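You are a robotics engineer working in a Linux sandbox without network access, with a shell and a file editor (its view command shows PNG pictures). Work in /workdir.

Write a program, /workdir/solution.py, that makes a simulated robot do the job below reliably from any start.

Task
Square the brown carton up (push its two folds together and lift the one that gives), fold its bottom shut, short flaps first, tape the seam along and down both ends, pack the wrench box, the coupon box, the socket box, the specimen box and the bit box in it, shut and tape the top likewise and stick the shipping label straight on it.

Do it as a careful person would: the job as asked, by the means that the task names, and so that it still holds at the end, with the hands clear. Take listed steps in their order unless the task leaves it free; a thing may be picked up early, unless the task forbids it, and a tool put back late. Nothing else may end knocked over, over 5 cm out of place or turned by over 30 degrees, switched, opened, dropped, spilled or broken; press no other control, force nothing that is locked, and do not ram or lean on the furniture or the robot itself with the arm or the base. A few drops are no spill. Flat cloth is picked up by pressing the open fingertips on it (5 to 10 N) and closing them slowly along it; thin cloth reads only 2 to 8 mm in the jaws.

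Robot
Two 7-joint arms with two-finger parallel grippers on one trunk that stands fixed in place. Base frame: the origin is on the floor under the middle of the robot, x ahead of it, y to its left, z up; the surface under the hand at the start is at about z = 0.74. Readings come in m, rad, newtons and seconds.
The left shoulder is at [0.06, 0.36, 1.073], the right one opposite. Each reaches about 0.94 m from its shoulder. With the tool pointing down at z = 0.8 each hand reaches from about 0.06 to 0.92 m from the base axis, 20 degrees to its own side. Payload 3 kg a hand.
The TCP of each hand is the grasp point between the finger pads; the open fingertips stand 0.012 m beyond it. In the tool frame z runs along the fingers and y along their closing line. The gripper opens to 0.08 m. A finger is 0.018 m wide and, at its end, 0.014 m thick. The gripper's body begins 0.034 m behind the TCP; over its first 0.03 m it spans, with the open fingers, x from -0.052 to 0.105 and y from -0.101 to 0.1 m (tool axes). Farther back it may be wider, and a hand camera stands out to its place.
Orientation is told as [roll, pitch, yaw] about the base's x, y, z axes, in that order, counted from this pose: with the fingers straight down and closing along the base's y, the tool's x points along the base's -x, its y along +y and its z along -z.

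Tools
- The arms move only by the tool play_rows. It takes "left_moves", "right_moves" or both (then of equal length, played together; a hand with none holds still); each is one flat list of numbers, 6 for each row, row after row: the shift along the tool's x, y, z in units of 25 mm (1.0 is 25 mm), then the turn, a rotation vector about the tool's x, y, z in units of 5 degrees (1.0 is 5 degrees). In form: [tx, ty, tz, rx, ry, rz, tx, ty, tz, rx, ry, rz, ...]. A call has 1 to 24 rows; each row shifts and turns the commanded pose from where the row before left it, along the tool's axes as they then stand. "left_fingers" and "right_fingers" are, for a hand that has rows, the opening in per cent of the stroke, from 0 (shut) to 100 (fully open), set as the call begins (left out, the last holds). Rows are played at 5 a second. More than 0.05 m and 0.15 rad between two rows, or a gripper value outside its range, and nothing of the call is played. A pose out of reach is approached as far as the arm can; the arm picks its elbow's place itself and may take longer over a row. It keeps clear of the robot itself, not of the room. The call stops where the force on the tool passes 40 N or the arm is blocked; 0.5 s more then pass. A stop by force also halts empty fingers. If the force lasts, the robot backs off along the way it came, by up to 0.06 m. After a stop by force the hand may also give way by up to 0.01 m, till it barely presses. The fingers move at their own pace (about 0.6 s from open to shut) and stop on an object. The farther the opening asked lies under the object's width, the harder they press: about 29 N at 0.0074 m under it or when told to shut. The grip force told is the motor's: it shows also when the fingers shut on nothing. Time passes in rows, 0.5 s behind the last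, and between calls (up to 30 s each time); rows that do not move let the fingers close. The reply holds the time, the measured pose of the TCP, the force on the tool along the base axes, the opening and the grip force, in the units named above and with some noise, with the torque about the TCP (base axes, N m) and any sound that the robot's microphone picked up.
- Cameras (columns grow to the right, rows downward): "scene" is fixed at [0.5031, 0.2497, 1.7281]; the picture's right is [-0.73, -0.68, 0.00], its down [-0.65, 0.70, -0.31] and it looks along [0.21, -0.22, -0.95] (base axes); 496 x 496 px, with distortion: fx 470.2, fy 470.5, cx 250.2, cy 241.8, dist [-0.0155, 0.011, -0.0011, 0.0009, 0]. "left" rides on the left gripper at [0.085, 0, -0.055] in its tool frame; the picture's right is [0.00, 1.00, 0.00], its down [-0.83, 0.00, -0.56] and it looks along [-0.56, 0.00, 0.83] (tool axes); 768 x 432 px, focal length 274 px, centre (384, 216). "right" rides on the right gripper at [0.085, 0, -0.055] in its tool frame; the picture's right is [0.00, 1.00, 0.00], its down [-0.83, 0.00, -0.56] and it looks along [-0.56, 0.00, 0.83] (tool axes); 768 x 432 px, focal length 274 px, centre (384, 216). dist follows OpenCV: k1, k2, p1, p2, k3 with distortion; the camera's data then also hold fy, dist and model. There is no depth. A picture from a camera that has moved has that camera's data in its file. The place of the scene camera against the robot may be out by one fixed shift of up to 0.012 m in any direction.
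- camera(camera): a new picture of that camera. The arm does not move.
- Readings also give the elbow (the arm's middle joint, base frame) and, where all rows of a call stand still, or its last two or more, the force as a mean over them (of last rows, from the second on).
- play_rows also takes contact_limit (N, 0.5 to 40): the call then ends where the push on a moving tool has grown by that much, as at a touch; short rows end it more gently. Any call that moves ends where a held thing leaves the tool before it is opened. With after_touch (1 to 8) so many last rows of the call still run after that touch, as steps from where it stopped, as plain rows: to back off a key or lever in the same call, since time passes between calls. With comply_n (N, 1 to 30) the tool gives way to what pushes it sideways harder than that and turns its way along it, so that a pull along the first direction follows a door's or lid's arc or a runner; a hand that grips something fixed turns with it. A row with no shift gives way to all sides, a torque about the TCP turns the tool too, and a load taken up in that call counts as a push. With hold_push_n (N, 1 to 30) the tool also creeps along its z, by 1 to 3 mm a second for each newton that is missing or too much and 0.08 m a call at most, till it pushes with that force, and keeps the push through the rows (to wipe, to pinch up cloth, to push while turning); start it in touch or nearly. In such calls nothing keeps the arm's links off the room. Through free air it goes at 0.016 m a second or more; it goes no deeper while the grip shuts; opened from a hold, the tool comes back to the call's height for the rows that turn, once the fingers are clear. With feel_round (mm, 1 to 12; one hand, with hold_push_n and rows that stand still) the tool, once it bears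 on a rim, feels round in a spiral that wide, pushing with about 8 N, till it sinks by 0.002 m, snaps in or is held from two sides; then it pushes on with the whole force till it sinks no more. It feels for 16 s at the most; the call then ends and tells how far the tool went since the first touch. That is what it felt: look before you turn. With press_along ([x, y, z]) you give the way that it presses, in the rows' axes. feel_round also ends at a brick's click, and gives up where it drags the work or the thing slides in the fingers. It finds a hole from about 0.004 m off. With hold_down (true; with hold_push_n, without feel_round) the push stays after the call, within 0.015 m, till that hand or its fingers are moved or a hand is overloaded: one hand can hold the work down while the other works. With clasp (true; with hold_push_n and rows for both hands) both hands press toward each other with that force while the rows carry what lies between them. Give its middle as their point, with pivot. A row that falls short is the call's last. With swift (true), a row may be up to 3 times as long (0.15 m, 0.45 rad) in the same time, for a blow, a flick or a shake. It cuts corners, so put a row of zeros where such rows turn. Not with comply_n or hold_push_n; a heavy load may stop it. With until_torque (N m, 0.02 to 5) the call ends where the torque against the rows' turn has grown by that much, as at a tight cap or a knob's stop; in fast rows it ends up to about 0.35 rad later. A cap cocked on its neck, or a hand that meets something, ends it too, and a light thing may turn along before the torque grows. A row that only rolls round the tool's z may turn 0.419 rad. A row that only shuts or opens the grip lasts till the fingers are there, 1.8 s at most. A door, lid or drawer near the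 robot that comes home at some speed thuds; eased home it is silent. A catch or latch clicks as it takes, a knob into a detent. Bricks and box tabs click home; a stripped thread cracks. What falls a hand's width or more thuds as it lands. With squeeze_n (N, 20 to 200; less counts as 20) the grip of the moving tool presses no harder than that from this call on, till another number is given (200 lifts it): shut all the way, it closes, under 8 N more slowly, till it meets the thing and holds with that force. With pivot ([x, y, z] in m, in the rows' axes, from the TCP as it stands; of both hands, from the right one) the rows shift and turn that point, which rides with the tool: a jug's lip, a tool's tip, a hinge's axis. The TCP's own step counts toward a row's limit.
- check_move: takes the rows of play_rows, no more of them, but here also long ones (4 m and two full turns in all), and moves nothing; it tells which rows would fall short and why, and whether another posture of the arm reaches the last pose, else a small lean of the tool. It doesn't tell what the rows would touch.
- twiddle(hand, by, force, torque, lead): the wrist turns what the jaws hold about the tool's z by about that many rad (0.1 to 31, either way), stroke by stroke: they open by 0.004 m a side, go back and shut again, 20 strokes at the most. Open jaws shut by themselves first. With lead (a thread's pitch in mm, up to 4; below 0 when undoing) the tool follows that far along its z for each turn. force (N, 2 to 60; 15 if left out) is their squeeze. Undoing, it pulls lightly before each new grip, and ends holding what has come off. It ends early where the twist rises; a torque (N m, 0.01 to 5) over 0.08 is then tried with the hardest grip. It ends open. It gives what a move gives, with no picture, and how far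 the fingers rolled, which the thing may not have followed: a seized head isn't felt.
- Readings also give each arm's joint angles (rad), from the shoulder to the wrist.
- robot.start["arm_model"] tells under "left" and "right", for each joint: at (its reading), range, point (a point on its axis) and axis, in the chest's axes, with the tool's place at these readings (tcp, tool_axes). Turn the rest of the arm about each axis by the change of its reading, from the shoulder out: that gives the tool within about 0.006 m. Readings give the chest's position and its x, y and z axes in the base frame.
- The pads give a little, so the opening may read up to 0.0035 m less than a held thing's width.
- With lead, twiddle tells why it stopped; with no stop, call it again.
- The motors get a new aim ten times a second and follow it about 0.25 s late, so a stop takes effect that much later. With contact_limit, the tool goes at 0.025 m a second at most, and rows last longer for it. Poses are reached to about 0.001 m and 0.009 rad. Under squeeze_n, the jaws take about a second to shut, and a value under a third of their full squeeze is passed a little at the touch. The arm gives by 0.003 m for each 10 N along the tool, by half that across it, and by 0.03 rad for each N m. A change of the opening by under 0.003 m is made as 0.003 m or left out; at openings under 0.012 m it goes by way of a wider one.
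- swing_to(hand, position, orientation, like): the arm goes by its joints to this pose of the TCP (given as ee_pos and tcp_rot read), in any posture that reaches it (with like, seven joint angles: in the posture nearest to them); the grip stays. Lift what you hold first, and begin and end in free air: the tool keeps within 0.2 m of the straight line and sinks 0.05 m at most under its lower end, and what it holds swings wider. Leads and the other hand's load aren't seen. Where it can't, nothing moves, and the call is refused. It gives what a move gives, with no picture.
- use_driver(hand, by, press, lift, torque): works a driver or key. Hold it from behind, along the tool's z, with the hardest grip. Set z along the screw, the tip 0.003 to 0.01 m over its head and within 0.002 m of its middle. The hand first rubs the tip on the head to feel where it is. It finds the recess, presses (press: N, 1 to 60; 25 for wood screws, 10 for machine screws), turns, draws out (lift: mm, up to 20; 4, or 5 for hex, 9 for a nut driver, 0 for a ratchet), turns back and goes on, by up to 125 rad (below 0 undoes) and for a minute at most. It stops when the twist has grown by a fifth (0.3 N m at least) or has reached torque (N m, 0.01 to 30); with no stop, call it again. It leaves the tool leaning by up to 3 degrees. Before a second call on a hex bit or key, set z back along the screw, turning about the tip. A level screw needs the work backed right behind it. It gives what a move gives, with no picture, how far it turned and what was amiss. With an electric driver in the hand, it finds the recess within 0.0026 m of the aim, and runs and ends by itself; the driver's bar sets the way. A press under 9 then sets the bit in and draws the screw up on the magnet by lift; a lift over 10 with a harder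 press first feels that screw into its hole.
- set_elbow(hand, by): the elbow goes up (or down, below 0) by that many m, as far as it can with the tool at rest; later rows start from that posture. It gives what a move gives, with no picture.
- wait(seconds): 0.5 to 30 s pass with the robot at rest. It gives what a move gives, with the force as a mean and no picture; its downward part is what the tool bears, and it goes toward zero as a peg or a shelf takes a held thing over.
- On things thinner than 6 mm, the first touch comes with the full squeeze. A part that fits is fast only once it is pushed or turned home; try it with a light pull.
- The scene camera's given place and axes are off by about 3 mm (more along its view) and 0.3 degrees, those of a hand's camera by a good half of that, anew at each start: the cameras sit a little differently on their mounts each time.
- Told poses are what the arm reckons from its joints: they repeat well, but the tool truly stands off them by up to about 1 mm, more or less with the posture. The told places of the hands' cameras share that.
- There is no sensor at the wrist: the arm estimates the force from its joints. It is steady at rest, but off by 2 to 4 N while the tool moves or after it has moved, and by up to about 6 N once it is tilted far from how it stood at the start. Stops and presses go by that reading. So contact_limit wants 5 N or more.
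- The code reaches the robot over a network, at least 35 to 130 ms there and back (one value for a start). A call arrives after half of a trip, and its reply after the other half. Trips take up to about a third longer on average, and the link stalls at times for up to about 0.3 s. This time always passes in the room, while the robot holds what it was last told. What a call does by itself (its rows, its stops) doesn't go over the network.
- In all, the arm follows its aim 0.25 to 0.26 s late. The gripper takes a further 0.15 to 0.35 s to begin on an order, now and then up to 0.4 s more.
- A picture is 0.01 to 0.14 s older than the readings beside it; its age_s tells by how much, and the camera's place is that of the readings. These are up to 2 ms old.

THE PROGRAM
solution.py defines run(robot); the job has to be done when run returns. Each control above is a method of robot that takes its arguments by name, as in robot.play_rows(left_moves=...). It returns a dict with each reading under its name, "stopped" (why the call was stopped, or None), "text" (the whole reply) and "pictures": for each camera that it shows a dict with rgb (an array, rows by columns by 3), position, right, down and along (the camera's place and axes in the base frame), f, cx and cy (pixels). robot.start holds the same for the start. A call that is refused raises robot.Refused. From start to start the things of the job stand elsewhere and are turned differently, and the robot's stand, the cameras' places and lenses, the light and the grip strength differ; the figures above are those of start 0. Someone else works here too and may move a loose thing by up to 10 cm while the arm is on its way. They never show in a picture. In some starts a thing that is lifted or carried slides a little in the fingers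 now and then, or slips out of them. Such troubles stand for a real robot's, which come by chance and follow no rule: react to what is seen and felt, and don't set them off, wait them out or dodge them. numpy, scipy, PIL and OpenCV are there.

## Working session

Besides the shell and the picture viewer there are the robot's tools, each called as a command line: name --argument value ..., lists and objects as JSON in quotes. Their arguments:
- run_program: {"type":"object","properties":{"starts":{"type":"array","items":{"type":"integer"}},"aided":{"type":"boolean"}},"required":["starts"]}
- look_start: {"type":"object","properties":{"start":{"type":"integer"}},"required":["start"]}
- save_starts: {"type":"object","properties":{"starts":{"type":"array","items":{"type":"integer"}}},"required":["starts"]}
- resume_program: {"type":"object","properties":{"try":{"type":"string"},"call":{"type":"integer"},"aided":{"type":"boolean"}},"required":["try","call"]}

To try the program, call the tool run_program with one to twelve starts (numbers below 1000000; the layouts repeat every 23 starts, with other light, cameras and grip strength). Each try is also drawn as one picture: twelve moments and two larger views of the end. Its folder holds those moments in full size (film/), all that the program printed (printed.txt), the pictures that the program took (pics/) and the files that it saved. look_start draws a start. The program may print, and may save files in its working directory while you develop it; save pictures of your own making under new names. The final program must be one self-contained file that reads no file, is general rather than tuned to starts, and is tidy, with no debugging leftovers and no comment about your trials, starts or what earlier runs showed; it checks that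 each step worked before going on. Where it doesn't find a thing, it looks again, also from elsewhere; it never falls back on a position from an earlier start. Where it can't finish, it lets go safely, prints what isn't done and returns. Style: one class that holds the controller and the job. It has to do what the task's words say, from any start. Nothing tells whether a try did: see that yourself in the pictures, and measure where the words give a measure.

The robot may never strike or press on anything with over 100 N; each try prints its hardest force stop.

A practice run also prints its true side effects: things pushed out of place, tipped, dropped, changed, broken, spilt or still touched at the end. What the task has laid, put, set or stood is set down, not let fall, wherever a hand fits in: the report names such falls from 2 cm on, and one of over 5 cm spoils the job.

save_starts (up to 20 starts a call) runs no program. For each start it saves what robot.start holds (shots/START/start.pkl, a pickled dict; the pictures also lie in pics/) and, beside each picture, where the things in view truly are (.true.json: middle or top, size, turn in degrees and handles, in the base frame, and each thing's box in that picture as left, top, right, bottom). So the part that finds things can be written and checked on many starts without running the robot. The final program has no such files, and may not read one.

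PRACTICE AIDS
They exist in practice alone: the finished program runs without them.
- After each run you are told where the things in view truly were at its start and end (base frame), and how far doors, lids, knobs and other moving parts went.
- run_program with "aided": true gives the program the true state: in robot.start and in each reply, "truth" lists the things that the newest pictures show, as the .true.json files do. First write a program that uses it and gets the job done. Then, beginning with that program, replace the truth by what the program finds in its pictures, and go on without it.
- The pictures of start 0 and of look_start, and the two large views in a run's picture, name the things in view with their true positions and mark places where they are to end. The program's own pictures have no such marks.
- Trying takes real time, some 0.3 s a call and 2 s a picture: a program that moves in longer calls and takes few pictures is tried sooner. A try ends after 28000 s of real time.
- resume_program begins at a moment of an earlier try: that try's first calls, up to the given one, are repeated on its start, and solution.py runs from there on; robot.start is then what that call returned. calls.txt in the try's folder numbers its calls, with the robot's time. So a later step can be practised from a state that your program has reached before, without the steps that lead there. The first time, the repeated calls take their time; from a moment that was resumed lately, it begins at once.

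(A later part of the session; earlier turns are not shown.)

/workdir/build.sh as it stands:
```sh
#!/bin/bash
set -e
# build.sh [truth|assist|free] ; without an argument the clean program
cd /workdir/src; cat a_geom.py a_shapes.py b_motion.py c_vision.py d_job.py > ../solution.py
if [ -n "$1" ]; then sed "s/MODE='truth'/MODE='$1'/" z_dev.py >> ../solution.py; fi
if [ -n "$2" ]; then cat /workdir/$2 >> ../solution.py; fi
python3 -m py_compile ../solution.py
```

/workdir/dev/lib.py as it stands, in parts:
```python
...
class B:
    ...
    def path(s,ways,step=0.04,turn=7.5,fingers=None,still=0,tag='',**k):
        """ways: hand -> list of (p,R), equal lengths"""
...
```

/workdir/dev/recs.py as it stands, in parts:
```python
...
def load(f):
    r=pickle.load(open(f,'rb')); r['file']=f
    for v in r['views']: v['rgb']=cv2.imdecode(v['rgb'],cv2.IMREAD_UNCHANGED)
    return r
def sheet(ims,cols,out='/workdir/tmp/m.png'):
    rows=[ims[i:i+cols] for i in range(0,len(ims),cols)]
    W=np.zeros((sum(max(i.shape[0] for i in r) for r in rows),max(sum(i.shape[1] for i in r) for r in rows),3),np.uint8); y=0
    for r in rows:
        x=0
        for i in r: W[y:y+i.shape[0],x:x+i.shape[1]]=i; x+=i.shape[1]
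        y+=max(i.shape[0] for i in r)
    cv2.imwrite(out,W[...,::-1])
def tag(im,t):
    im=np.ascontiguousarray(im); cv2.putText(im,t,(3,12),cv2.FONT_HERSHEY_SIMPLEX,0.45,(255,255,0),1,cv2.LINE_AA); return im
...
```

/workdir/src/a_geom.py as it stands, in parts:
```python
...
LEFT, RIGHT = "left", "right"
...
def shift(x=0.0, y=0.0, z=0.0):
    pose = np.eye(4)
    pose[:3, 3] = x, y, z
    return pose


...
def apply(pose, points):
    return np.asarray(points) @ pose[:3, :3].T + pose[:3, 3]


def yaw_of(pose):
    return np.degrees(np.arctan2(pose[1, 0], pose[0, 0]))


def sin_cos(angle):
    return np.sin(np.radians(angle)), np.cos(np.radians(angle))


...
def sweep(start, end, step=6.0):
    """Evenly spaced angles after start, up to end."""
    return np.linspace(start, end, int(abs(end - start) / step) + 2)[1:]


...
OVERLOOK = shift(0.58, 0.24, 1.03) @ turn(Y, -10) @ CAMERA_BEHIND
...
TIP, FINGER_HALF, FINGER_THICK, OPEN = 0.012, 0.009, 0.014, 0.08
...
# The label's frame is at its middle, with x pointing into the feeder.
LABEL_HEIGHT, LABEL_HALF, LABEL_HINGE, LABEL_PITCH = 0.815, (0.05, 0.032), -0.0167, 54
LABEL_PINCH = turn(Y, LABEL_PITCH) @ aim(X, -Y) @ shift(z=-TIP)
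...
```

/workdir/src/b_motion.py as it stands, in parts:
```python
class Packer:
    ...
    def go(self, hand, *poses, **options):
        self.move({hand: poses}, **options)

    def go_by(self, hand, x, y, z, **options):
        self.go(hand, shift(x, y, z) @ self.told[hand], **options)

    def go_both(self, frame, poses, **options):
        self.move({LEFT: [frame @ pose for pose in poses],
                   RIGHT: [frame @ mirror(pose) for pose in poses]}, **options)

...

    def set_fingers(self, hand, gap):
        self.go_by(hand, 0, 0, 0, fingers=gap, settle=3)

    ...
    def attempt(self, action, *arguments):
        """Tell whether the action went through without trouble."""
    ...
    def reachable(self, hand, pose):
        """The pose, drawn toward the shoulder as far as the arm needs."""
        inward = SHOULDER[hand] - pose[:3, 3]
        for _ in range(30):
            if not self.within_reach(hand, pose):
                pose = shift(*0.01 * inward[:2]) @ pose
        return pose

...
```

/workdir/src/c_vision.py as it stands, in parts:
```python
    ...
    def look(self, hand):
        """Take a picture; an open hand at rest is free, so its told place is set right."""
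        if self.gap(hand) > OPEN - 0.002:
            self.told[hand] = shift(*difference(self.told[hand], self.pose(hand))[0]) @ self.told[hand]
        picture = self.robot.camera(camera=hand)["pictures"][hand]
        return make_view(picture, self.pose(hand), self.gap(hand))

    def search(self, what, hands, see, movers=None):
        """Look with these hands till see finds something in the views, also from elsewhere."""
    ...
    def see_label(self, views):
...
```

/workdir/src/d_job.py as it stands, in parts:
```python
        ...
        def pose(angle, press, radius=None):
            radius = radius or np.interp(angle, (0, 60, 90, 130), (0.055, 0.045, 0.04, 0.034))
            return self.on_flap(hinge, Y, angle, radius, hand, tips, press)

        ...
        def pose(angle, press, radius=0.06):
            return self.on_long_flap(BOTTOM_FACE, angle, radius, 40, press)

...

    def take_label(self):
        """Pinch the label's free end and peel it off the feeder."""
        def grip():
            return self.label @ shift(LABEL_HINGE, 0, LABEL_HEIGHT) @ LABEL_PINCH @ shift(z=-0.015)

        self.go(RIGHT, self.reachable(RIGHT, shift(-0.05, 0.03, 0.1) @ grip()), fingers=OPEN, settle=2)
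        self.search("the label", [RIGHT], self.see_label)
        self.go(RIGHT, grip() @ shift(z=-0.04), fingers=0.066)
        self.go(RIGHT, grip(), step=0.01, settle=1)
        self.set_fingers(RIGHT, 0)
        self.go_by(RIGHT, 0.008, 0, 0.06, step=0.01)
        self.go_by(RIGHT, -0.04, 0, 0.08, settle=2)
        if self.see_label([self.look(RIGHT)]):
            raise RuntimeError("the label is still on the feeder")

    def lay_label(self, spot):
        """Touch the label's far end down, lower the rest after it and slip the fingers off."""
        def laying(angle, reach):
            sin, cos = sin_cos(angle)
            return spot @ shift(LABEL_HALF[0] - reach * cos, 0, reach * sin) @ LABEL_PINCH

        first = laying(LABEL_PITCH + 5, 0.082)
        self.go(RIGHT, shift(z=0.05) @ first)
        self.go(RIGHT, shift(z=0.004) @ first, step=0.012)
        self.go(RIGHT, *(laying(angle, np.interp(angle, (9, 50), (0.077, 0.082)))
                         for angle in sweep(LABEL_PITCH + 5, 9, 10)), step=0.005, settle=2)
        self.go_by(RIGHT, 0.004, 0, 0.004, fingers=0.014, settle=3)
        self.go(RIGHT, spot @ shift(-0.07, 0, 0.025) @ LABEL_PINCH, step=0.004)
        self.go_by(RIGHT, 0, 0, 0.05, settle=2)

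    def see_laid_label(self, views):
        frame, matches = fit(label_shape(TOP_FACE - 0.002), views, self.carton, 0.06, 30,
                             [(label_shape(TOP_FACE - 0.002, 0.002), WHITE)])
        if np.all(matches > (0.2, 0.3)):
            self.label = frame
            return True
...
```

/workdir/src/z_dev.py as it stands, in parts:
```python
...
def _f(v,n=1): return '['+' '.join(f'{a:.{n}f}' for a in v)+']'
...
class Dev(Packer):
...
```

```bash
cd /workdir; cat src/z_dev.py; cat dev/log.sh tmp/s1.py tmp/t1.py; cat tmp/x2.py; ls runs | tail -20; ls runs/056_start47 | head -20
```

```text
# ---------------- development wrapper ----------------
import pickle, sys, re, time
def _f(v,n=1): return '['+' '.join(f'{a:.{n}f}' for a in v)+']'
def _wrap(a,m): return (a+m/2)%m-m/2
_fit=fit; _fits=[]
def fit(*a,**k):
    r=_fit(*a,**k); _fits.append(_f(r[1]*100,0)); return r
_hm=handle_marks
def handle_marks(v):
    m=_hm(v); print('m',_f(m,0),end=' '); return m
class Dev(Packer):
    MODE='truth'
    def __init__(s,robot):
        super().__init__(robot); s.T={}; s.n=0; s.rec=0; s.shots=[]
    def where(s):
        f=sys._getframe(); o=[]
        while f:
            n=f.f_code.co_name
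            if n not in('where','play','move','go','go_by','go_both','spread','set_fingers','follow','folds','roll','press','feel','bend','log','look','note','report','search','find_carton','find_box','<dictcomp>','flank','<lambda>','<listcomp>','see_all','see') and not n.startswith('see_') and 'solution' in f.f_code.co_filename: o.append(f'{n}:{f.f_lineno}')
            f=f.f_back
        return o[0] if o else ''
    def feel(s,*a):
        d,g=super().feel(*a); print(f'feel {d*1e3:.0f}/{g*1e3:.1f}',end=' '); return d,g
    def play(s,tracks,fingers,options,*more):
        s.T={}
        if more: print(s.n,s.where(),'REFUSED')
        try: return super().play(tracks,fingers,options,*more)
        finally:
            s.n+=1; r=s.reading
            extra=[l for l in r['text'].split('\n') if not l.startswith(('clock','left_','right_','chest','left joints','right joints','stops so far'))]
            o=[f"{h[0]} e{_f((s.pose(h)[:3,3]-t[-1][:3,3])*1e3)} F{_f(r[h+'_contact_force'],0)} g{s.gap(h)*1e3:.1f}/{r[h+'_grasp_force']:.0f} q{_f(r[h+'_joint angles'],1)}" for h,t in tracks.items()]
            s.log(f"{r['clock']:.0f}s",*o,*extra)
            if any(('heard' not in l or 'thud' in l) and 'contact' not in l for l in extra): print(s.n,s.where(),*[l[:90] for l in extra])
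    def log(s,*a):
        with open('log.txt','a') as f: print(s.n,s.where(),*a,file=f)
    def wait(s,t): super().wait(t); s.n+=1
    def look(s,camera):
        real=s.robot
        class Tap:
            def camera(_,camera):
                r=real.camera(camera=camera); s.n+=1
                s.T.update({t['name']:t for t in r.get('truth') or []}); s.raw=dict(r['pictures'][camera]); return r
        s.robot=Tap()
        try: v=super().look(camera)
        finally: s.robot=real
        s.raw.update(camera=camera,gap=s.gap(camera),hand=s.pose(camera))
        pickle.dump(dict(kind='look',where=s.where(),views=[{**s.raw,'rgb':cv2.imencode('.png',s.raw['rgb'])[1]}],T=s.T,carton=s.carton,gun=s.gun,label=s.label,boxes=s.boxes),open(f'look_{s.n:03d}_{s.where().split(":")[0]}.pkl','wb'))
        s.log('look',camera); return v
    def flaps(s):
        return ' '.join(f"{k.replace('brown carton ','').replace(' flap','').replace('bottom','b').replace('top','t').replace('wall','w').replace(' ','.')}:{t['now']:.0f}" for k,t in sorted(s.T.items()) if 'now' in t)
    def true_carton(s,flat,lying,guess):
        T=s.T
        if flat:
            if 'brown carton' in T: t=T['brown carton']; return place(*t['centre'][:2],t['yaw']+90)
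            for k,d in (('brown carton back wall',-0.15),('brown carton left wall',0.03)):
                if k in T:
                    t=T[k]; a=_wrap(np.degrees(np.arctan2(t['axis'][1],t['axis'][0])),180); return place(*t['centre'][:2],a)@shift(0,-d)
            return None
        pts=[];ang=[]
        for k,t in T.items():
            if not k.startswith('brown carton') or 'inside' in k: continue
            side='front' if k=='brown carton' else k.split()[2]
            if lying and 'flap' in k: continue
            pts.append((side,np.array(t['pivot'] if 'flap' in k else t['centre'])[:2]))
            if 'axis' in t and abs(t['axis'][2])<0.3: ang.append(np.degrees(np.arctan2(t['axis'][1],t['axis'][0])))
            if k=='brown carton': ang.append(t['yaw'])
        if not pts or not ang: return None
        g=yaw_of(guess); yaw=g+np.mean([_wrap(a-g,90) for a in ang]); W=turn(Z,yaw)[:2,:2]; c=[]
        for side,p in pts:
            d=0.105 if side in('left','right') else 0 if lying else 0.075
            opts=[p-W@(np.array(e)*d) for e in((1,0),(-1,0),(0,1),(0,-1))]
            c.append(min(opts,key=lambda o:np.linalg.norm(o-guess[:2,3])))
        return place(*np.mean(c,0),yaw)
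    def report(s,tag,ok,got,true,old=None,sym=360,extra=''):
        o=[tag,'ok' if ok else 'NOT FOUND',*_fits]; _fits.clear(); bad=not ok
        if ok:
            o+=[_f(got[:2,3],3),f'{yaw_of(got):.1f}']
            if old is not None: o+=['moved',_f((got-old)[:2,3]*1e3,0)]
            if true is not None:
                e=(got[:2,3]-true[:2,3])*1e3; a=_wrap(yaw_of(got)-yaw_of(true),sym); o+=['err',_f(e),f'{a:.1f}d']; bad=np.linalg.norm(e)>7 or abs(a)>(8 if sym==180 else 3)
        s.log(*o,extra)
        if bad and not (not ok and tag in BOXES and s.where().startswith(('hover','pack'))): print(s.n,s.where(),*o)
        return ok
    def see_carton(s,views,*shapes,**k):
        old=s.carton; _fits.clear(); ok=super().see_carton(views,*shapes,**k)
        return s.report('carton',ok,s.carton,s.true_carton(len(shapes[0])==8 and shapes[0][0][0][2]>0.745,len(shapes[0])==4,s.carton),old,extra=s.flaps())
    def see_box(s,views,name,*a,**k):
        old=s.boxes.get(name,[None])[0]; _fits.clear(); ok=super().see_box(views,name,*a,**k); t=s.T.get(name+' box')
        return s.report(name,ok,ok and s.boxes[name][0],t and place(*t['centre'][:2],t['yaw']),old,180)
    def see_gun(s,views):
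        old=s.gun; _fits.clear(); ok=super().see_gun(views); t=s.T.get('red tape gun')
        return s.report('gun',ok,s.gun,t and place(*t['centre'][:2],t['yaw'])@shift(0.1407,-0.0487),old)
    def see_label(s,views):
        old=s.label; _fits.clear(); ok=super().see_label(views); t=s.T.get('shipping label')
        return s.report('label',ok,s.label,t and place(*t['centre'][:2],t['yaw']+90),old)
    def see_laid_label(s,views):
        _fits.clear(); ok=super().see_laid_label(views); r=np.linalg.inv(s.carton)@s.label
        print('label',*_fits,_f(r[:2,3]*1e3,0),f'{yaw_of(r):.1f}',end='; '); return ok
    def put_gun_back(s):
        print(f"G{s.reading['right_grasp_force']:.0f}",end='; '); super().put_gun_back()
    def grip_box(s,name,g):
        print(f"{name[:3]} f{g['free']*1e3:.0f} dip{g['dip']*1e3:.0f} o{g['offset']*1e3:.0f} y{yaw_of(g['pose']):.0f}",end='; '); super().grip_box(name,g)
    def attempt(s,action,*a):
        def tapped(*a):
            try: action(*a)
            except Exception as e:
                import traceback; print('@',s.n,[f'{f.name}:{f.lineno}' for f in traceback.extract_tb(e.__traceback__)][1:4],end=' '); raise
        tapped.__name__=action.__name__
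        return super().attempt(tapped,*a)
def run(robot):
    Dev(robot).do_job()
#!/bin/bash
# log.sh RUN|last [from [to]] : compact log
d=$(ls -d /workdir/runs/${1/last/}* | tail -1)
awk -v a=${2:-0} -v b=${3:-9999} '$1>=a && $1<=b' $d/log.txt | sed -E 's/ q\[[^]]*\]//g; s/(back|front|left|right)\.[bt]:-?0 ?//g' | cut -c1-200
import sys,glob; sys.path.insert(0,'/workdir/dev')
from recs import *
ims=[]
for a in sys.argv[3:]:
    d,n=a.split(':')
    for k in n.split(','):
        f=glob.glob(f'runs/{d}*/look_{int(k):03d}_*')[0]; v=load(f)['views'][0]
        ims.append(tag(cv2.resize(v['rgb'][::-1,::-1],None,fx=float(sys.argv[2]),fy=float(sys.argv[2]),interpolation=cv2.INTER_AREA),a.split(':')[0]+' '+k))
sheet(ims,int(sys.argv[1]))
import sys,glob; sys.path.insert(0,'/workdir/dev')
from recs import *
from solution import *
ims=[]
for d in sorted(sum([glob.glob('runs/'+a+'*') for a in sys.argv[1:]],[])):
    fs=sorted(glob.glob(d+'/look*is_taped*.pkl'))
    for k in range(0,len(fs)-3,4):
        rs=[load(f) for f in fs[k:k+4]]; vs=[views(r)[0] for r in rs]; C=rs[3]['carton']; face=BOTTOM_FACE if vs[0]['eye'][2]>1.08 else TOP_FACE
        def tint(v,fr,ys):
            c=sample(v,v['colours'],patch(fr,(-0.006,0.006),ys,0))
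            return np.median(c@(0,1,-1)) if len(c) else np.nan
        o=[]
        for x in (-0.09,-0.045,0,0.045,0.09):
            fr=C@shift(x,0,face)
            o.append([tint(vs[0],fr,(0.002,0.012))-tint(vs[0],fr,(0.04,0.06)),tint(vs[1],fr,(-0.012,-0.002))-tint(vs[1],fr,(-0.06,-0.04))])
        print(fs[k][5:25],np.round(np.array(o).T,2).tolist())
        for v,yaw in ((vs[2],180),(vs[3],0)):
            o=[]
            for z in (0.015,0.025,0.035,0.045,0.055,0.065):
                fr=C@turn(Z,yaw)@shift(OUTER_L,0,face-z)@turn(Y,90)
                o.append(tint(v,fr,(-0.012,-0.002))-tint(v,fr,(-0.06,-0.04)))
            print('  end',yaw,np.round(o,2).tolist())
        ims+=[cv2.resize(v['rgb'][::-1,::-1][:330,200:600],None,fx=0.85,fy=0.85) for v in vs]
if ims: sheet(ims,4)

def run(robot):
    s=Dev(robot); s.carton=place(0.684,-0.033,0); s.squaring_place=lambda:None
    s.square_up()
    print(open('log.txt').read().count('NOT'))
054_start25
054_start26
054_start27
054_start29
054_start30
054_start5
055_start25
056_start27
056_start30
056_start31
056_start32
056_start33
056_start34
056_start46
056_start47
056_start48
056_start49
056_start51
056_start52
057_start33
calls.txt
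film
film.png
log.txt
look_002_survey.pkl
look_003_survey.pkl
look_005_drag_flat.pkl
look_006_drag_flat.pkl
look_013_raise_walls.pkl
look_014_raise_walls.pkl
look_030_work_carton.pkl
look_031_work_carton.pkl
look_042_work_carton.pkl
look_043_work_carton.pkl
look_052_work_carton.pkl
look_053_work_carton.pkl
look_064_turn_lengthwise.pkl
look_065_turn_lengthwise.pkl
look_072_work_carton.pkl
look_073_work_carton.pkl
```

```bash
cd /workdir; dev/log.sh 056_start47 284 330; echo; dev/log.sh 056_start27 288 330; echo;  dev/log.sh 056_start52 330 370
```

```text
284 is_taped:954 645s l e[0.5 0.2 0.1] F[-1 1 1] g79.6/0 r e[-0.0 -0.0 -0.2] F[0 1 2] g79.9/0
285 is_taped:960 look left
286 is_taped:960 look right
287 is_taped:961 649s l e[-0.1 0.3 -0.2] F[-0 -1 2] g79.6/0 r e[-0.6 0.0 0.5] F[1 1 1] g79.9/0
288 stick_label:1290 650s l e[-0.6 -0.2 0.0] F[1 0 2] g79.6/0
289 take_label:1256 652s r e[-0.9 0.7 0.9] F[-1 -0 0] g79.9/0
290 take_label:1257 look right
290 take_label:1257 label ok [35 76 48] [0.901 -0.280] -7.7 moved [6 3] err [3.0 1.0] 0.3d 
291 take_label:1258 654s r e[0.6 -0.4 -1.0] F[-1 -0 0] g66.0/0
292 take_label:1259 656s r e[1.0 -0.4 0.1] F[-0 0 2] g66.0/0
293 take_label:1260 658s r e[0.8 -0.7 -0.2] F[0 0 0] g0.0/24
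294 take_label:1261 660s r e[0.3 -0.2 0.1] F[0 0 0] g0.0/24
295 take_label:1262 661s r e[1.2 -0.2 0.3] F[-0 1 2] g0.0/24
296 take_label:1263 look right
296 take_label:1263 label ok [35 85 29] [0.934 -0.284] -8.2 moved [33 -4] err [3.0 0.5] -0.2d 
297 withdraw:480 664s r e[1.3 -0.2 0.1] F[-0 1 2] g15.0/0
298 withdraw:481 666s r e[1.2 0.6 -0.5] F[-1 0 0] g15.0/0
299 withdraw:482 666s r e[1.2 0.2 0.2] F[-1 1 0] g15.0/0
300 take_label:1256 668s r e[0.9 -0.5 -0.4] F[0 1 0] g79.9/0
301 take_label:1257 look right
301 take_label:1257 label ok [36 67 32] [0.934 -0.284] -7.7 moved [0 0] err [3.0 0.5] 0.3d 
302 take_label:1258 670s r e[-0.0 -0.0 -0.2] F[-1 0 1] g66.0/0
303 take_label:1259 672s r e[-5.4 1.0 8.9] F[-3 1 4] g66.0/0 stopped in row 5 (right hand): the force on the tool passed its limit at 40 N (the readings are from after the stop); the commanded pose is
304 withdraw:480 673s r e[1.2 0.0 0.3] F[0 0 1] g79.9/0
305 withdraw:481 674s r e[-0.3 0.1 -1.3] F[-1 0 0] g79.9/0
306 withdraw:482 676s r e[-1.0 -0.1 -1.3] F[-0 1 1] g79.9/0
307 take_label:1256 677s r e[-0.0 0.3 -0.8] F[-1 0 1] g79.9/0
308 take_label:1257 look right
308 take_label:1257 label ok [31 62 53] [0.926 -0.283] -7.7 moved [-8 1] err [-5.0 1.5] 0.3d 
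309 take_label:1258 680s r e[0.1 -0.3 0.4] F[0 0 2] g66.0/0
310 take_label:1259 681s r e[0.1 -0.8 0.9] F[-0 -0 -0] g66.0/0
311 take_label:1260 687s r e[-0.9 -0.4 -2.2] F[-5 2 -2] g9.9/31
312 take_label:1261 689s r e[-0.0 0.5 1.6] F[-1 0 2] g0.0/24
313 take_label:1262 691s r e[-0.5 0.1 0.9] F[0 2 0] g0.0/25
314 take_label:1263 look right
314 take_label:1263 label ok [36 76 32] [0.955 -0.287] -7.7 moved [28 -4] err [2.5 0.5] 0.3d 
315 withdraw:480 694s r e[-0.4 0.1 0.8] F[0 2 0] g15.0/0
316 withdraw:481 695s r e[-0.9 0.3 -0.1] F[-1 -0 1] g15.0/0
317 withdraw:482 696s r e[-0.8 0.3 -0.2] F[-1 -0 1] g15.0/0

288 is_taped:961 653s l e[-0.2 0.1 0.0] F[-2 1 0] g79.5/0 r e[0.3 0.2 0.2] F[3 2 -1] g79.9/0
289 stick_label:1290 655s l e[-1.4 -0.7 0.5] F[-2 0 1] g79.5/0
290 take_label:1256 657s r e[0.5 0.4 0.5] F[2 1 1] g79.9/0
291 take_label:1257 look right
291 take_label:1257 label ok [33 80 46] [0.959 -0.336] 3.9 moved [-0 3] err [0.5 0.0] -0.1d 
292 take_label:1258 659s r e[-0.1 0.3 -0.1] F[2 0 0] g65.9/0
293 take_label:1259 661s r e[-0.5 0.4 -0.2] F[1 2 2] g65.9/0
294 take_label:1260 662s r e[-2.0 0.5 -1.3] F[1 0 2] g17.0/2 stopped in row 1 (right hand): the force on the tool passed its limit at 40 N (the readings are from after the stop); the commanded pose is
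295 withdraw:480 663s r e[-0.1 -1.0 0.1] F[1 0 2] g32.9/0
296 withdraw:481 665s r e[-0.1 -0.2 -0.6] F[2 0 -1] g32.9/0
297 withdraw:482 666s r e[0.2 -1.3 -0.4] F[3 0 0] g32.9/0
298 take_label:1256 667s r e[0.3 -1.3 0.3] F[2 0 1] g79.5/0
299 take_label:1257 look right
299 take_label:1257 label ok [34 80 52] [0.973 -0.334] 3.4 moved [14 2] err [0.5 0.0] -0.6d 
300 take_label:1258 670s r e[0.3 0.5 0.6] F[1 3 1] g65.5/0
301 take_label:1259 671s r e[-0.4 -0.1 -0.0] F[2 1 1] g65.5/0
302 take_label:1260 674s r e[1.7 0.7 6.6] F[1 2 6] g0.7/31
303 take_label:1261 676s r e[-0.4 0.1 0.7] F[1 2 1] g0.0/31
304 take_label:1262 677s r e[-0.3 -0.1 0.1] F[0 1 0] g0.0/31
305 take_label:1263 look right
305 take_label:1263 label NOT FOUND [18 59 5] 
306 lay_label:1273 681s r e[-0.1 0.1 0.6] F[3 1 1] g0.0/31
307 lay_label:1274 682s r e[0.2 -0.4 -0.6] F[0 2 1] g0.0/31
308 lay_label:1275 686s r e[-1.1 0.4 7.2] F[-3 -2 17] g0.4/31
309 lay_label:1277 688s r e[-0.7 0.8 0.5] F[-2 2 4] g14.4/0
310 lay_label:1278 691s r e[-0.6 0.7 0.3] F[3 1 -0] g14.4/0
311 lay_label:1279 692s r e[-1.0 0.1 -0.1] F[2 0 0] g14.4/0
312 stick_label:1298 look right
313 stick_label:1301 696s r e[-0.4 1.0 -0.1] F[0 1 0] g20.4/0
314 stick_label:1302 699s r e[-0.1 0.7 3.4] F[-1 2 8] g20.4/0
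315 stick_label:1303 699s r e[-0.1 0.0 -0.3] F[1 1 -2] g20.4/0
316 stick_label:1301 700s r e[0.0 1.0 0.0] F[2 3 -0] g20.4/0
317 stick_label:1302 702s r e[0.4 0.6 3.3] F[-2 -0 6] g20.4/0
318 stick_label:1303 703s r e[-0.2 0.5 -0.4] F[2 2 -2] g20.4/0
319 stick_label:1301 704s r e[-0.4 0.5 0.4] F[4 2 1] g20.4/0
320 stick_label:1302 706s r e[0.3 1.0 3.3] F[0 0 9] g20.4/0
321 stick_label:1303 707s r e[-0.3 -0.3 0.1] F[2 2 -0] g20.4/0
322 stick_label:1304 708s r e[0.3 1.0 0.8] F[2 4 -0] g20.4/0
323 stick_label:1305 712s l e[-0.8 -0.3 0.5] F[-1 0 -1] g79.5/0 r e[0.6 0.4 0.0] F[1 2 0] g79.9/0
324 stick_label:1306 look left
325 stick_label:1306 look right
325 stick_label:1306 carton ok [22] [0.670 -0.063] 1.3 moved [3 1] err [-1.6 2.2] -0.4d back.b:90 back.t:90 back.w:92 front.t:90 left.t:90 left.w:88 right.t:90 right.w:88
326 stick_label:1307 look left
327 stick_label:1307 look right

330 is_taped:960 look right
331 is_taped:961 746s l e[0.1 0.4 -1.1] F[0 -1 -2] g79.5/0 r e[-0.9 1.0 -0.5] F[1 1 0] g80.0/0
332 stick_label:1290 747s l e[-0.3 0.4 -1.3] F[-0 -1 -1] g79.5/0
333 take_label:1256 749s r e[-1.0 0.4 0.8] F[0 2 -1] g80.0/0
334 take_label:1257 look right
334 take_label:1257 label ok [38 81 43] [0.941 -0.332] -3.9 moved [5 1] err [1.5 1.5] 0.1d 
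335 take_label:1258 752s r e[0.3 -1.6 -0.5] F[0 2 -0] g65.8/0
336 take_label:1259 753s r e[-0.6 -0.9 -0.6] F[0 1 0] g65.8/0
337 take_label:1260 755s r e[-0.2 -1.0 0.2] F[1 2 2] g0.3/34
338 take_label:1261 757s r e[-0.1 -1.3 0.2] F[0 2 -1] g0.3/34
339 take_label:1262 759s r e[0.1 -0.4 0.5] F[0 2 1] g0.3/34
340 take_label:1263 look right
340 take_label:1263 label NOT FOUND [10 18 56] 
341 lay_label:1273 762s r e[1.9 0.5 -1.5] F[1 -1 1] g0.3/34
342 lay_label:1274 764s r e[1.5 0.8 -0.6] F[1 1 2] g0.3/34
343 lay_label:1275 768s r e[1.7 0.1 -1.4] F[0 1 2] g0.3/34
344 lay_label:1277 770s r e[1.1 0.4 -1.5] F[0 2 0] g14.5/0
345 lay_label:1278 773s r e[0.8 1.1 -2.4] F[2 1 0] g14.5/0
346 lay_label:1279 774s r e[1.4 0.9 -2.3] F[1 1 -0] g14.5/0
347 stick_label:1298 look right
348 stick_label:1298 776s r e[1.2 0.9 -2.1] F[1 2 -1] g14.5/0
349 stick_label:1298 look right
350 stick_label:1298 778s r e[1.4 2.0 -2.7] F[2 1 0] g14.5/0
351 stick_label:1298 look right
352 stick_label:1298 781s r e[0.9 0.9 -2.1] F[-0 1 1] g14.5/0
353 stick_label:1298 look right
```

```bash
cd /workdir; python3 tmp/s1.py 3 0.65 056_start47:290,296,301 056_start27:291,299,305 056_start52:334,340,347; ls tmp/m.png
```

```text
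tmp/m.png
```

View /workdir/tmp/m.png

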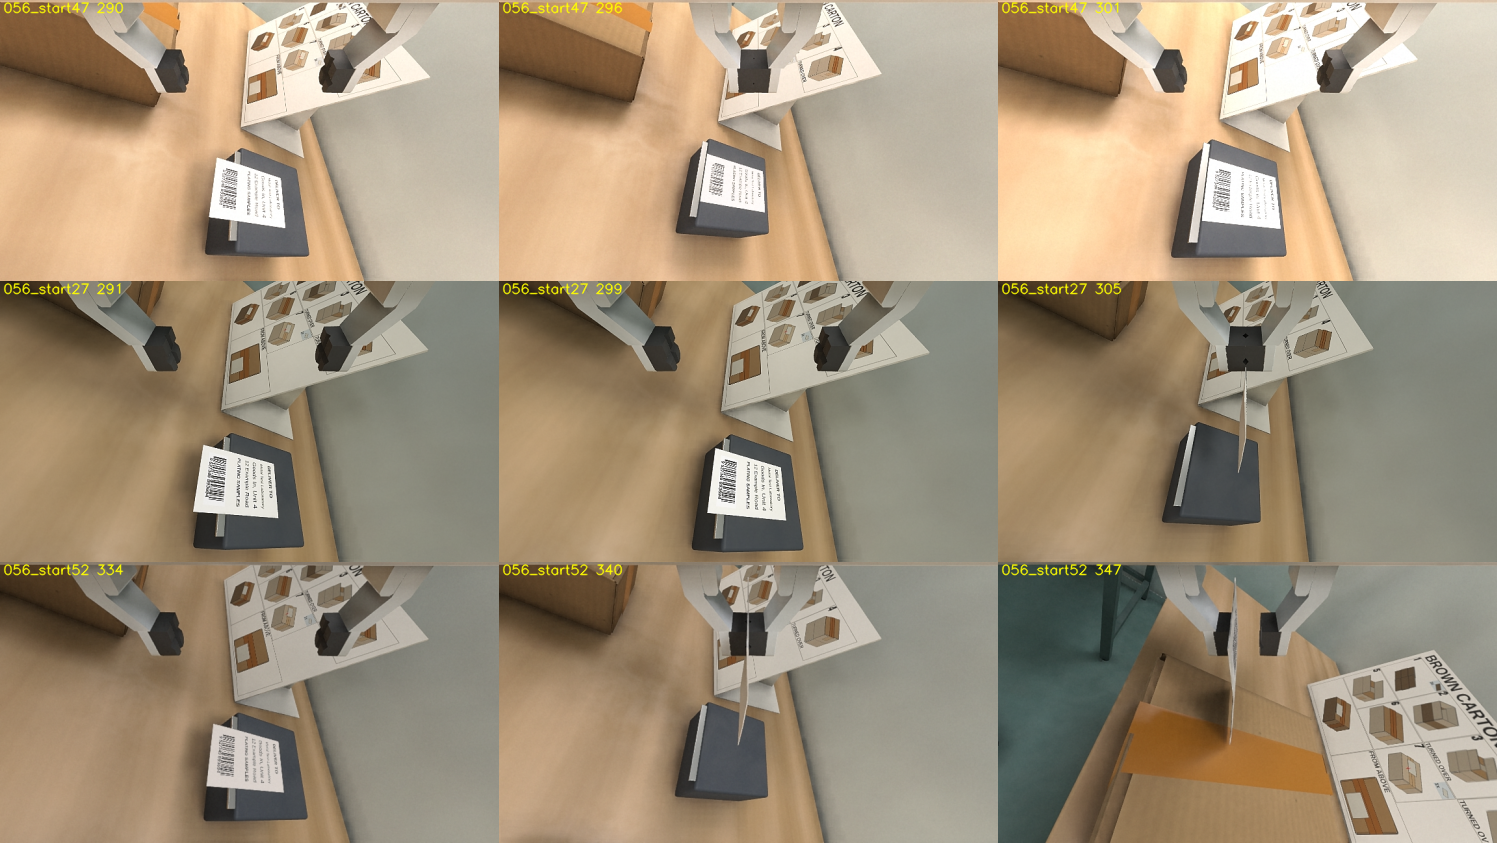

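```bash
cd /workdir; cat dev/label.py | head -80; python3 - <<'E'
import json,glob
for f in sorted(glob.glob('shots/0/**/*.true.json',recursive=True))[:3]:
    for t in json.load(open(f)):
        if isinstance(t,dict) and ('label' in t.get('name','') or 'feeder' in t.get('name','')): print(f,t)
E
```

```text
def pinch(e,th,side=-1):
    """tool pointing along e, pitched down th, closing in the upright plane"""
    s,c=sc(th); return frame(e*c-Z*s,side*np.cross(Z,e))
```

```bash
cd /workdir; cat > tmp/x2.py <<'E'

def run(robot):
    s=Dev(robot)
    s.go_both(np.eye(4), [OVERLOOK], fingers=OPEN, settle=2)
    s.search("label",[RIGHT],s.see_label)
    def grip():
        return s.label @ shift(LABEL_HINGE, 0, LABEL_HEIGHT) @ LABEL_PINCH @ shift(z=-0.015)
    s.go(RIGHT, s.reachable(RIGHT, shift(-0.05, 0.03, 0.1) @ grip()), fingers=OPEN, settle=2)
    s.search("the label", [RIGHT], s.see_label)
    print({k:v for k,v in s.T.items() if 'label' in k})
    s.go(RIGHT, grip() @ shift(z=-0.04), fingers=0.066)
    s.go(RIGHT, grip(), step=0.01, settle=1)
    for g in (0.066,0.056,0.048,0.04,0.032,0.024,0.016,0):
        s.set_fingers(RIGHT,g); s.look(RIGHT); t=s.T.get('shipping label'); print(g,_f(s.reading['right_contact_force']),t and (t['centre'],t['size']))
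    for k in range(3):
        s.go_by(RIGHT, 0.002, 0, 0.015, step=0.01); s.look(RIGHT); t=s.T.get('shipping label'); print(t and (t['centre'],t['size']))
E
./build.sh dev tmp/x2.py
```

```text
(no output)
```

run_program --starts '[47]' --aided true

```text
start 47: the program ran to its end; ended at 34 s after 28 calls; force stops 0; side effects: sp label is still touched; picture: runs/058_start47/film.png
truly, at the start (base frame, m): brown carton middle [0.737, -0.024, 0.742], turned -96.0 degrees; wrench box middle [0.685, 0.309, 0.751], turned -6.0 degrees; brown carton inside top [0.695, -0.02, 0.818], turned -96.0 degrees; coupon box middle [0.706, 0.167, 0.752], turned -84.0 degrees; socket box middle [0.604, 0.187, 0.756], turned -60.0 degrees; specimen box middle [0.796, 0.221, 0.755], turned -93.0 degrees; bit box middle [0.884, 0.154, 0.754], turned -110.0 degrees; shipping label middle [0.898, -0.281, 0.815], turned -98.0 degrees; brown carton back bottom flap middle [0.636, -0.164, 0.751], turned to 0.0 degrees (shut 90.0, open 0.0); brown carton right bottom flap middle [0.637, -0.195, 0.744], turned to -0.0 degrees (shut 90.0, open 0.0); brown carton front bottom flap middle [0.651, -0.015, 0.742], turned to 0.0 degrees (shut 90.0, open 0.0); brown carton back wall middle [0.722, -0.173, 0.751], turned to 178.0 degrees (shut 90.0, open 0.0); brown carton left bottom flap middle [0.658, 0.014, 0.748], turned to 0.0 degrees (shut 90.0, open 0.0); brown carton left wall middle [0.74, 0.006, 0.748], turned to 2.0 degrees (shut 90.0, open 0.0); brown carton back top flap middle [0.808, -0.182, 0.751], turned to 0.0 degrees (shut 90.0, open 0.0)
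truly, at the end (base frame, m): brown carton middle [0.737, -0.024, 0.742], turned -96.0 degrees; wrench box middle [0.685, 0.309, 0.751], turned -6.0 degrees; brown carton inside top [0.695, -0.02, 0.818], turned -96.0 degrees; coupon box middle [0.706, 0.167, 0.752], turned -84.0 degrees; socket box middle [0.604, 0.187, 0.756], turned -60.0 degrees; specimen box middle [0.796, 0.221, 0.755], turned -93.0 degrees; bit box middle [0.884, 0.154, 0.754], turned -110.0 degrees; shipping label middle [0.911, -0.282, 0.848], turned -98.0 degrees; label feeder middle [0.931, -0.285, 0.777], turned -98.0 degrees; brown carton right top flap middle [0.801, -0.212, 0.744], turned to -0.0 degrees (shut 90.0, open 0.0); brown carton back top flap middle [0.808, -0.182, 0.751], turned to 0.0 degrees (shut 90.0, open 0.0); brown carton back wall middle [0.722, -0.173, 0.751], turned to 178.0 degrees (shut 90.0, open 0.0); red tape gun middle [0.78, -0.484, 0.769], turned 2.0 degrees; brown carton front top flap middle [0.823, -0.033, 0.742], turned to 0.0 degrees (shut 90.0, open 0.0); brown carton right bottom flap middle [0.637, -0.195, 0.744], turned to -0.0 degrees (shut 90.0, open 0.0); brown carton back bottom flap middle [0.636, -0.164, 0.751], turned to 0.0 degrees (shut 90.0, open 0.0)
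truly, parts that move: brown carton back bottom flap turns from 90 (shut) to 0 (open) degrees: 0 at the start, 0 to 0 on the way, 0 at the end; brown carton right bottom flap turns from 90 (shut) to 0 (open) degrees: -0 at the start, -0 to -0 on the way, -0 at the end; brown carton front bottom flap turns from 90 (shut) to 0 (open) degrees: 0 at the start, 0 to 0 on the way, 0 at the end; brown carton back wall turns from 90 (shut) to 0 (open) degrees: 178 at the start, 178 to 178 on the way, 178 at the end; brown carton left bottom flap turns from 90 (shut) to 0 (open) degrees: 0 at the start, 0 to 0 on the way, 0 at the end; brown carton left wall turns from 90 (shut) to 0 (open) degrees: 2 at the start, 2 to 2 on the way, 2 at the end; brown carton back top flap turns from 90 (shut) to 0 (open) degrees: 0 at the start, 0 to 0 on the way, 0 at the end; brown carton front top flap turns from 90 (shut) to 0 (open) degrees: 0 at the start, 0 to 0 on the way, 0 at the end
{'shipping label': {'name': 'shipping label', 'centre': [0.898, -0.281, 0.815], 'size': [0.064, 0.1, 0.0], 'yaw': -98.0, 'tilt': 0, 'foot_top_z': [0.814, 0.816]}, 'label feeder': {'name': 'label feeder', 'centre': [0.931, -0.285, 0.777], 'size': [0.12, 0.118, 0.075], 'yaw': -98.0, 'tilt': 0, 'foot_top_z': [0.74, 0.815]}}
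0.066 [0.4 -0.8 0.7] ([0.898, -0.281, 0.815], [0.064, 0.1, 0.0])
0.056 [-0.3 -0.7 -0.2] ([0.898, -0.281, 0.816], [0.064, 0.1, 0.0])
0.048 [-2.9 0.3 0.3] ([0.899, -0.281, 0.819], [0.064, 0.1, 0.0])
0.04 [0.6 -1.3 -0.2] ([0.902, -0.281, 0.82], [0.064, 0.1, 0.0])
0.032 [-2.5 -0.4 1.5] ([0.903, -0.281, 0.822], [0.064, 0.1, 0.0])
0.024 [0.0 0.6 -0.8] ([0.907, -0.282, 0.823], [0.064, 0.1, 0.0])
0.016 [0.1 0.2 -0.4] ([0.91, -0.283, 0.824], [0.064, 0.1, 0.0])
0 [0.9 -0.8 4.8] ([0.891, -0.28, 0.846], [0.064, 0.1, 0.0])
([0.913, -0.282, 0.834], [0.064, 0.1, 0.0])
([0.912, -0.283, 0.841], [0.064, 0.1, 0.0])
([0.911, -0.282, 0.848], [0.064, 0.1, 0.0])
```

```bash
cd /workdir; ls runs/058_start47/; cat > tmp/s2.py <<'E'
import sys,glob; sys.path.insert(0,'/workdir/dev')
from recs import *
# s2.py cols RUN first last : crops of the hand pictures round the fingers
ims=[]
for a in sys.argv[2:]:
    d,n=a.split(':'); lo,hi=map(int,n.split('-'))
    for f in sorted(glob.glob(f'runs/{d}*/look_*')):
        k=int(f.split('look_')[1][:3])
        if lo<=k<=hi:
            v=load(f)['views'][0]
            ims.append(tag(np.ascontiguousarray(v['rgb'][::-1,::-1][:330,220:560]),f'{d[-7:]} {k}'))
sheet(ims,int(sys.argv[1]))
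E
python3 tmp/s2.py 4 058_start47:7-30
```

```text
calls.txt
film
film.png
log.txt
look_002_run.pkl
look_004_run.pkl
look_008_run.pkl
look_010_run.pkl
look_012_run.pkl
look_014_run.pkl
look_016_run.pkl
look_018_run.pkl
look_020_run.pkl
look_022_run.pkl
look_024_run.pkl
look_026_run.pkl
look_028_run.pkl
pics
printed.txt
solution.py
```

View /workdir/tmp/m.png

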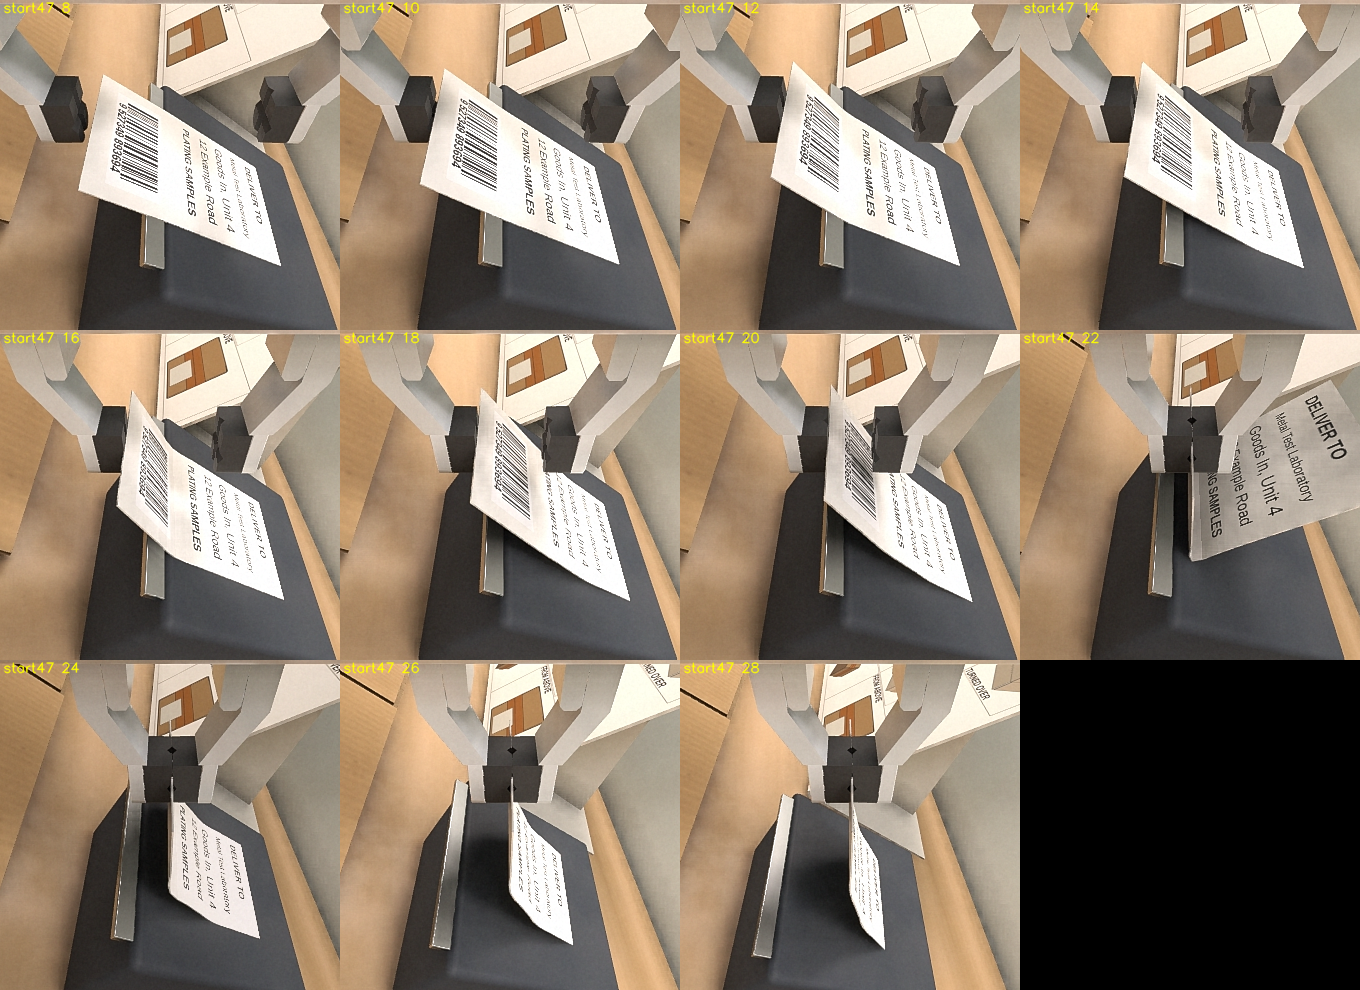

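```bash
cd /workdir; cp -r src tmp/src_056; python3 - <<'E'
import re
p='src/d_job.py'; s=open(p).read()
a=s.index('    def take_label'); b=s.index('    def see_laid_label')
s=s[:a]+'''    def take_label(self):
        """Raise the label's free end on the lower finger, pinch it and lift it off the feeder."""
        def scoop():
            edge = self.label @ shift(-LABEL_HALF[0], 0, LABEL_HEIGHT)
            return edge @ LABEL_PINCH @ shift(0, -0.028, LABEL_DEPTH)

        self.go(RIGHT, self.reachable(RIGHT, shift(-0.05, 0.03, 0.11) @ scoop()), fingers=OPEN, settle=2)
        self.search("the label", [RIGHT], self.see_label)
        self.go(RIGHT, scoop() @ shift(z=-0.04), fingers=0.066)
        self.go(RIGHT, scoop(), step=0.01, settle=1, contact_limit=10)
        self.go(RIGHT, scoop() @ shift(y=-0.009), shift(0.015, 0, 0.035) @ scoop(), step=0.003, settle=1)
        self.set_fingers(RIGHT, 0)
        self.go_by(RIGHT, 0, 0, 0.04, step=0.01)
        self.go_by(RIGHT, -0.04, 0, 0.07, settle=2)
        if self.see_label([self.look(RIGHT)]):
            raise RuntimeError("the label is still on the feeder")

    def lay_label(self, spot):
        """Touch the label's far end down, press the rest after it and slip the fingers off."""
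        def laying(angle, reach):
            sin, cos = sin_cos(angle)
            return spot @ shift(LABEL_HALF[0] - reach * cos, 0, reach * sin) @ LABEL_PINCH

        reach = 2 * LABEL_HALF[0] - LABEL_DEPTH
        first = laying(LABEL_PITCH + 5, reach)
        self.go(RIGHT, shift(z=0.05) @ first)
        self.go(RIGHT, shift(z=0.004) @ first, step=0.012)
        self.go(RIGHT, *(laying(angle, reach - np.interp(angle, (9, 50), (0.005, 0)))
                         for angle in sweep(LABEL_PITCH + 5, 20, 10)), step=0.005, settle=1)
        self.touch(RIGHT, laying(3, reach - 0.005))
        self.go_by(RIGHT, 0.004, 0, 0.004, fingers=0.014, settle=3)
        self.go(RIGHT, spot @ shift(-0.07, 0, 0.025) @ LABEL_PINCH, step=0.004)
        self.go_by(RIGHT, 0, 0, 0.05, settle=2)

'''+s[b:]
open(p,'w').write(s)
p='src/a_geom.py'; s=open(p).read()
s=s.replace('LABEL_HINGE, LABEL_PITCH = 0.815, (0.05, 0.032), -0.0167, 54','LABEL_DEPTH, LABEL_PITCH = 0.815, (0.05, 0.032), 0.014, 54')
open(p,'w').write(s)
p='src/b_motion.py'; s=open(p).read()
s=s.replace('''    def set_fingers(''','''    def touch(self, hand, pose):
        """Go slowly toward the pose till the hand presses on something; tell whether it does."""
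        try:
            self.go(hand, pose, step=0.002, settle=1, contact_limit=10)
        except RuntimeError:
            if not self.reading["stopped"]:
                raise
        return bool(self.reading["stopped"])

    def set_fingers(''')
open(p,'w').write(s)
E
cat > tmp/x2.py <<'E'

def run(robot):
    s=Dev(robot)
    s.go_both(np.eye(4), [OVERLOOK], fingers=OPEN, settle=2)
    s.search("label",[RIGHT],s.see_label)
    s.attempt(s.take_label)
    t=s.T.get('shipping label')
    if t: print('rel',_f(apply(np.linalg.inv(s.pose(RIGHT)),t['centre'])*1e3),'depth',round(62-apply(np.linalg.inv(s.pose(RIGHT)),t['centre'])[2]*1e3),t['yaw'],t['tilt'],round(yaw_of(s.label)))
    print(''.join(l[:100].split(' q[')[0].split(' ',2)[2]+'\n' for l in open('log.txt') if ' err ' in l or '/2' in l or '/3' in l))
E
./build.sh dev tmp/x2.py
```

```text
(no output)
```

resume_program --try "056_start47" --call 288 --aided true

```text
start 47: the program ran to its end; ended at 671 s after 11 calls; force stops 0; side effects: none; picture: runs/059_start47/film.png
truly, at the start (base frame, m): brown carton middle [0.737, -0.024, 0.742], turned -96.0 degrees; wrench box middle [0.685, 0.309, 0.751], turned -6.0 degrees; brown carton inside top [0.695, -0.02, 0.818], turned -96.0 degrees; coupon box middle [0.706, 0.167, 0.752], turned -84.0 degrees; socket box middle [0.604, 0.187, 0.756], turned -60.0 degrees; specimen box middle [0.796, 0.221, 0.755], turned -93.0 degrees; bit box middle [0.884, 0.154, 0.754], turned -110.0 degrees; shipping label middle [0.898, -0.281, 0.815], turned -98.0 degrees; brown carton back bottom flap middle [0.636, -0.164, 0.751], turned to 0.0 degrees (shut 90.0, open 0.0); brown carton right bottom flap middle [0.637, -0.195, 0.744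], turned to -0.0 degrees (shut 90.0, open 0.0); brown carton front bottom flap middle [0.651, -0.015, 0.742], turned to 0.0 degrees (shut 90.0, open 0.0); brown carton back wall middle [0.722, -0.173, 0.751], turned to 178.0 degrees (shut 90.0, open 0.0); brown carton left bottom flap middle [0.658, 0.014, 0.748], turned to 0.0 degrees (shut 90.0, open 0.0); brown carton left wall middle [0.74, 0.006, 0.748], turned to 2.0 degrees (shut 90.0, open 0.0); brown carton back top flap middle [0.808, -0.182, 0.751], turned to 0.0 degrees (shut 90.0, open 0.0)
truly, at the end (base frame, m): brown carton middle [0.671, 0.011, 0.79], turned 2.0 degrees; wrench box middle [0.7, -0.096, 0.758], turned 3.0 degrees; brown carton inside top [0.673, -0.066, 0.748], turned 2.0 degrees; coupon box middle [0.628, -0.043, 0.759], turned -177.0 degrees; socket box middle [0.725, -0.045, 0.763], turned 3.0 degrees; specimen box middle [0.662, -0.094, 0.784], turned -178.0 degrees; bit box middle [0.716, -0.051, 0.793], turned -78.0 degrees; shipping label middle [0.898, -0.281, 0.815], turned -98.0 degrees; label feeder middle [0.931, -0.285, 0.777], turned -98.0 degrees; brown carton right top flap middle [0.744, -0.065, 0.834], turned to 89.7 degrees (shut 90.0, open 0.0); brown carton back top flap middle [0.679, -0.105, 0.838], turned to 90.0 degrees (shut 90.0, open 0.0); brown carton back wall middle [0.68, -0.143, 0.79], turned to 91.9 degrees (shut 90.0, open 0.0); brown carton right wall middle [0.783, -0.063, 0.79], turned to 88.1 degrees (shut 90.0, open 0.0); red tape gun middle [0.782, -0.493, 0.769], turned 2.0 degrees; brown carton right bottom flap middle [0.744, -0.065, 0.745], turned to 89.7 degrees (shut 90.0, open 0.0); brown carton front top flap middle [0.672, -0.028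, 0.838], turned to 90.0 degrees (shut 90.0, open 0.0)
truly, parts that move: brown carton back bottom flap turns from 90 (shut) to 0 (open) degrees: 0 at the start, -2.2 to 90.4 on the way, 90 at the end; brown carton right bottom flap turns from 90 (shut) to 0 (open) degrees: -0 at the start, -0 to 151.7 on the way, 89.7 at the end; brown carton front bottom flap turns from 90 (shut) to 0 (open) degrees: 0 at the start, 0 to 90.4 on the way, 90 at the end; brown carton back wall turns from 90 (shut) to 0 (open) degrees: 178 at the start, 45 to 178 on the way, 91.9 at the end; brown carton left bottom flap turns from 90 (shut) to 0 (open) degrees: 0 at the start, 0 to 154.4 on the way, 89.7 at the end; brown carton left wall turns from 90 (shut) to 0 (open) degrees: 2 at the start, 2 to 135 on the way, 88.1 at the end; brown carton back top flap turns from 90 (shut) to 0 (open) degrees: 0 at the start, -141.2 to 90.1 on the way, 90 at the end; brown carton left top flap turns from 90 (shut) to 0 (open) degrees: 0 at the start, 0 to 113.9 on the way, 89.7 at the end
@ 11 ['take_label:1275'] Trouble in take_label: the label is still on the feeder
rel [-1.1 54.3 157.5] depth -96 -98.0 0 -8
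label ok [35 66 46] [0.895 -0.284] -7.2 err [-2.5 -3.0] 0.8d 

label ok [35 71 50] [0.901 -0.280] -7.2 moved [6 4] err [3.5 1.5] 0.8d 

668s r e[-0.9 0.3 0.1] F[1 0 2] g0.0/24
670s r e[-0.5 0.6 -1.1] F[-1 -0 -0] g0.0/24
671s r e[-0.1 -0.2 -0.2] F[-1 -1 0] g0.0/24
label ok [34 74 45] [0.901 -0.280] -7.7 moved [0 0] err [3.5 1.5] 0.3d
```

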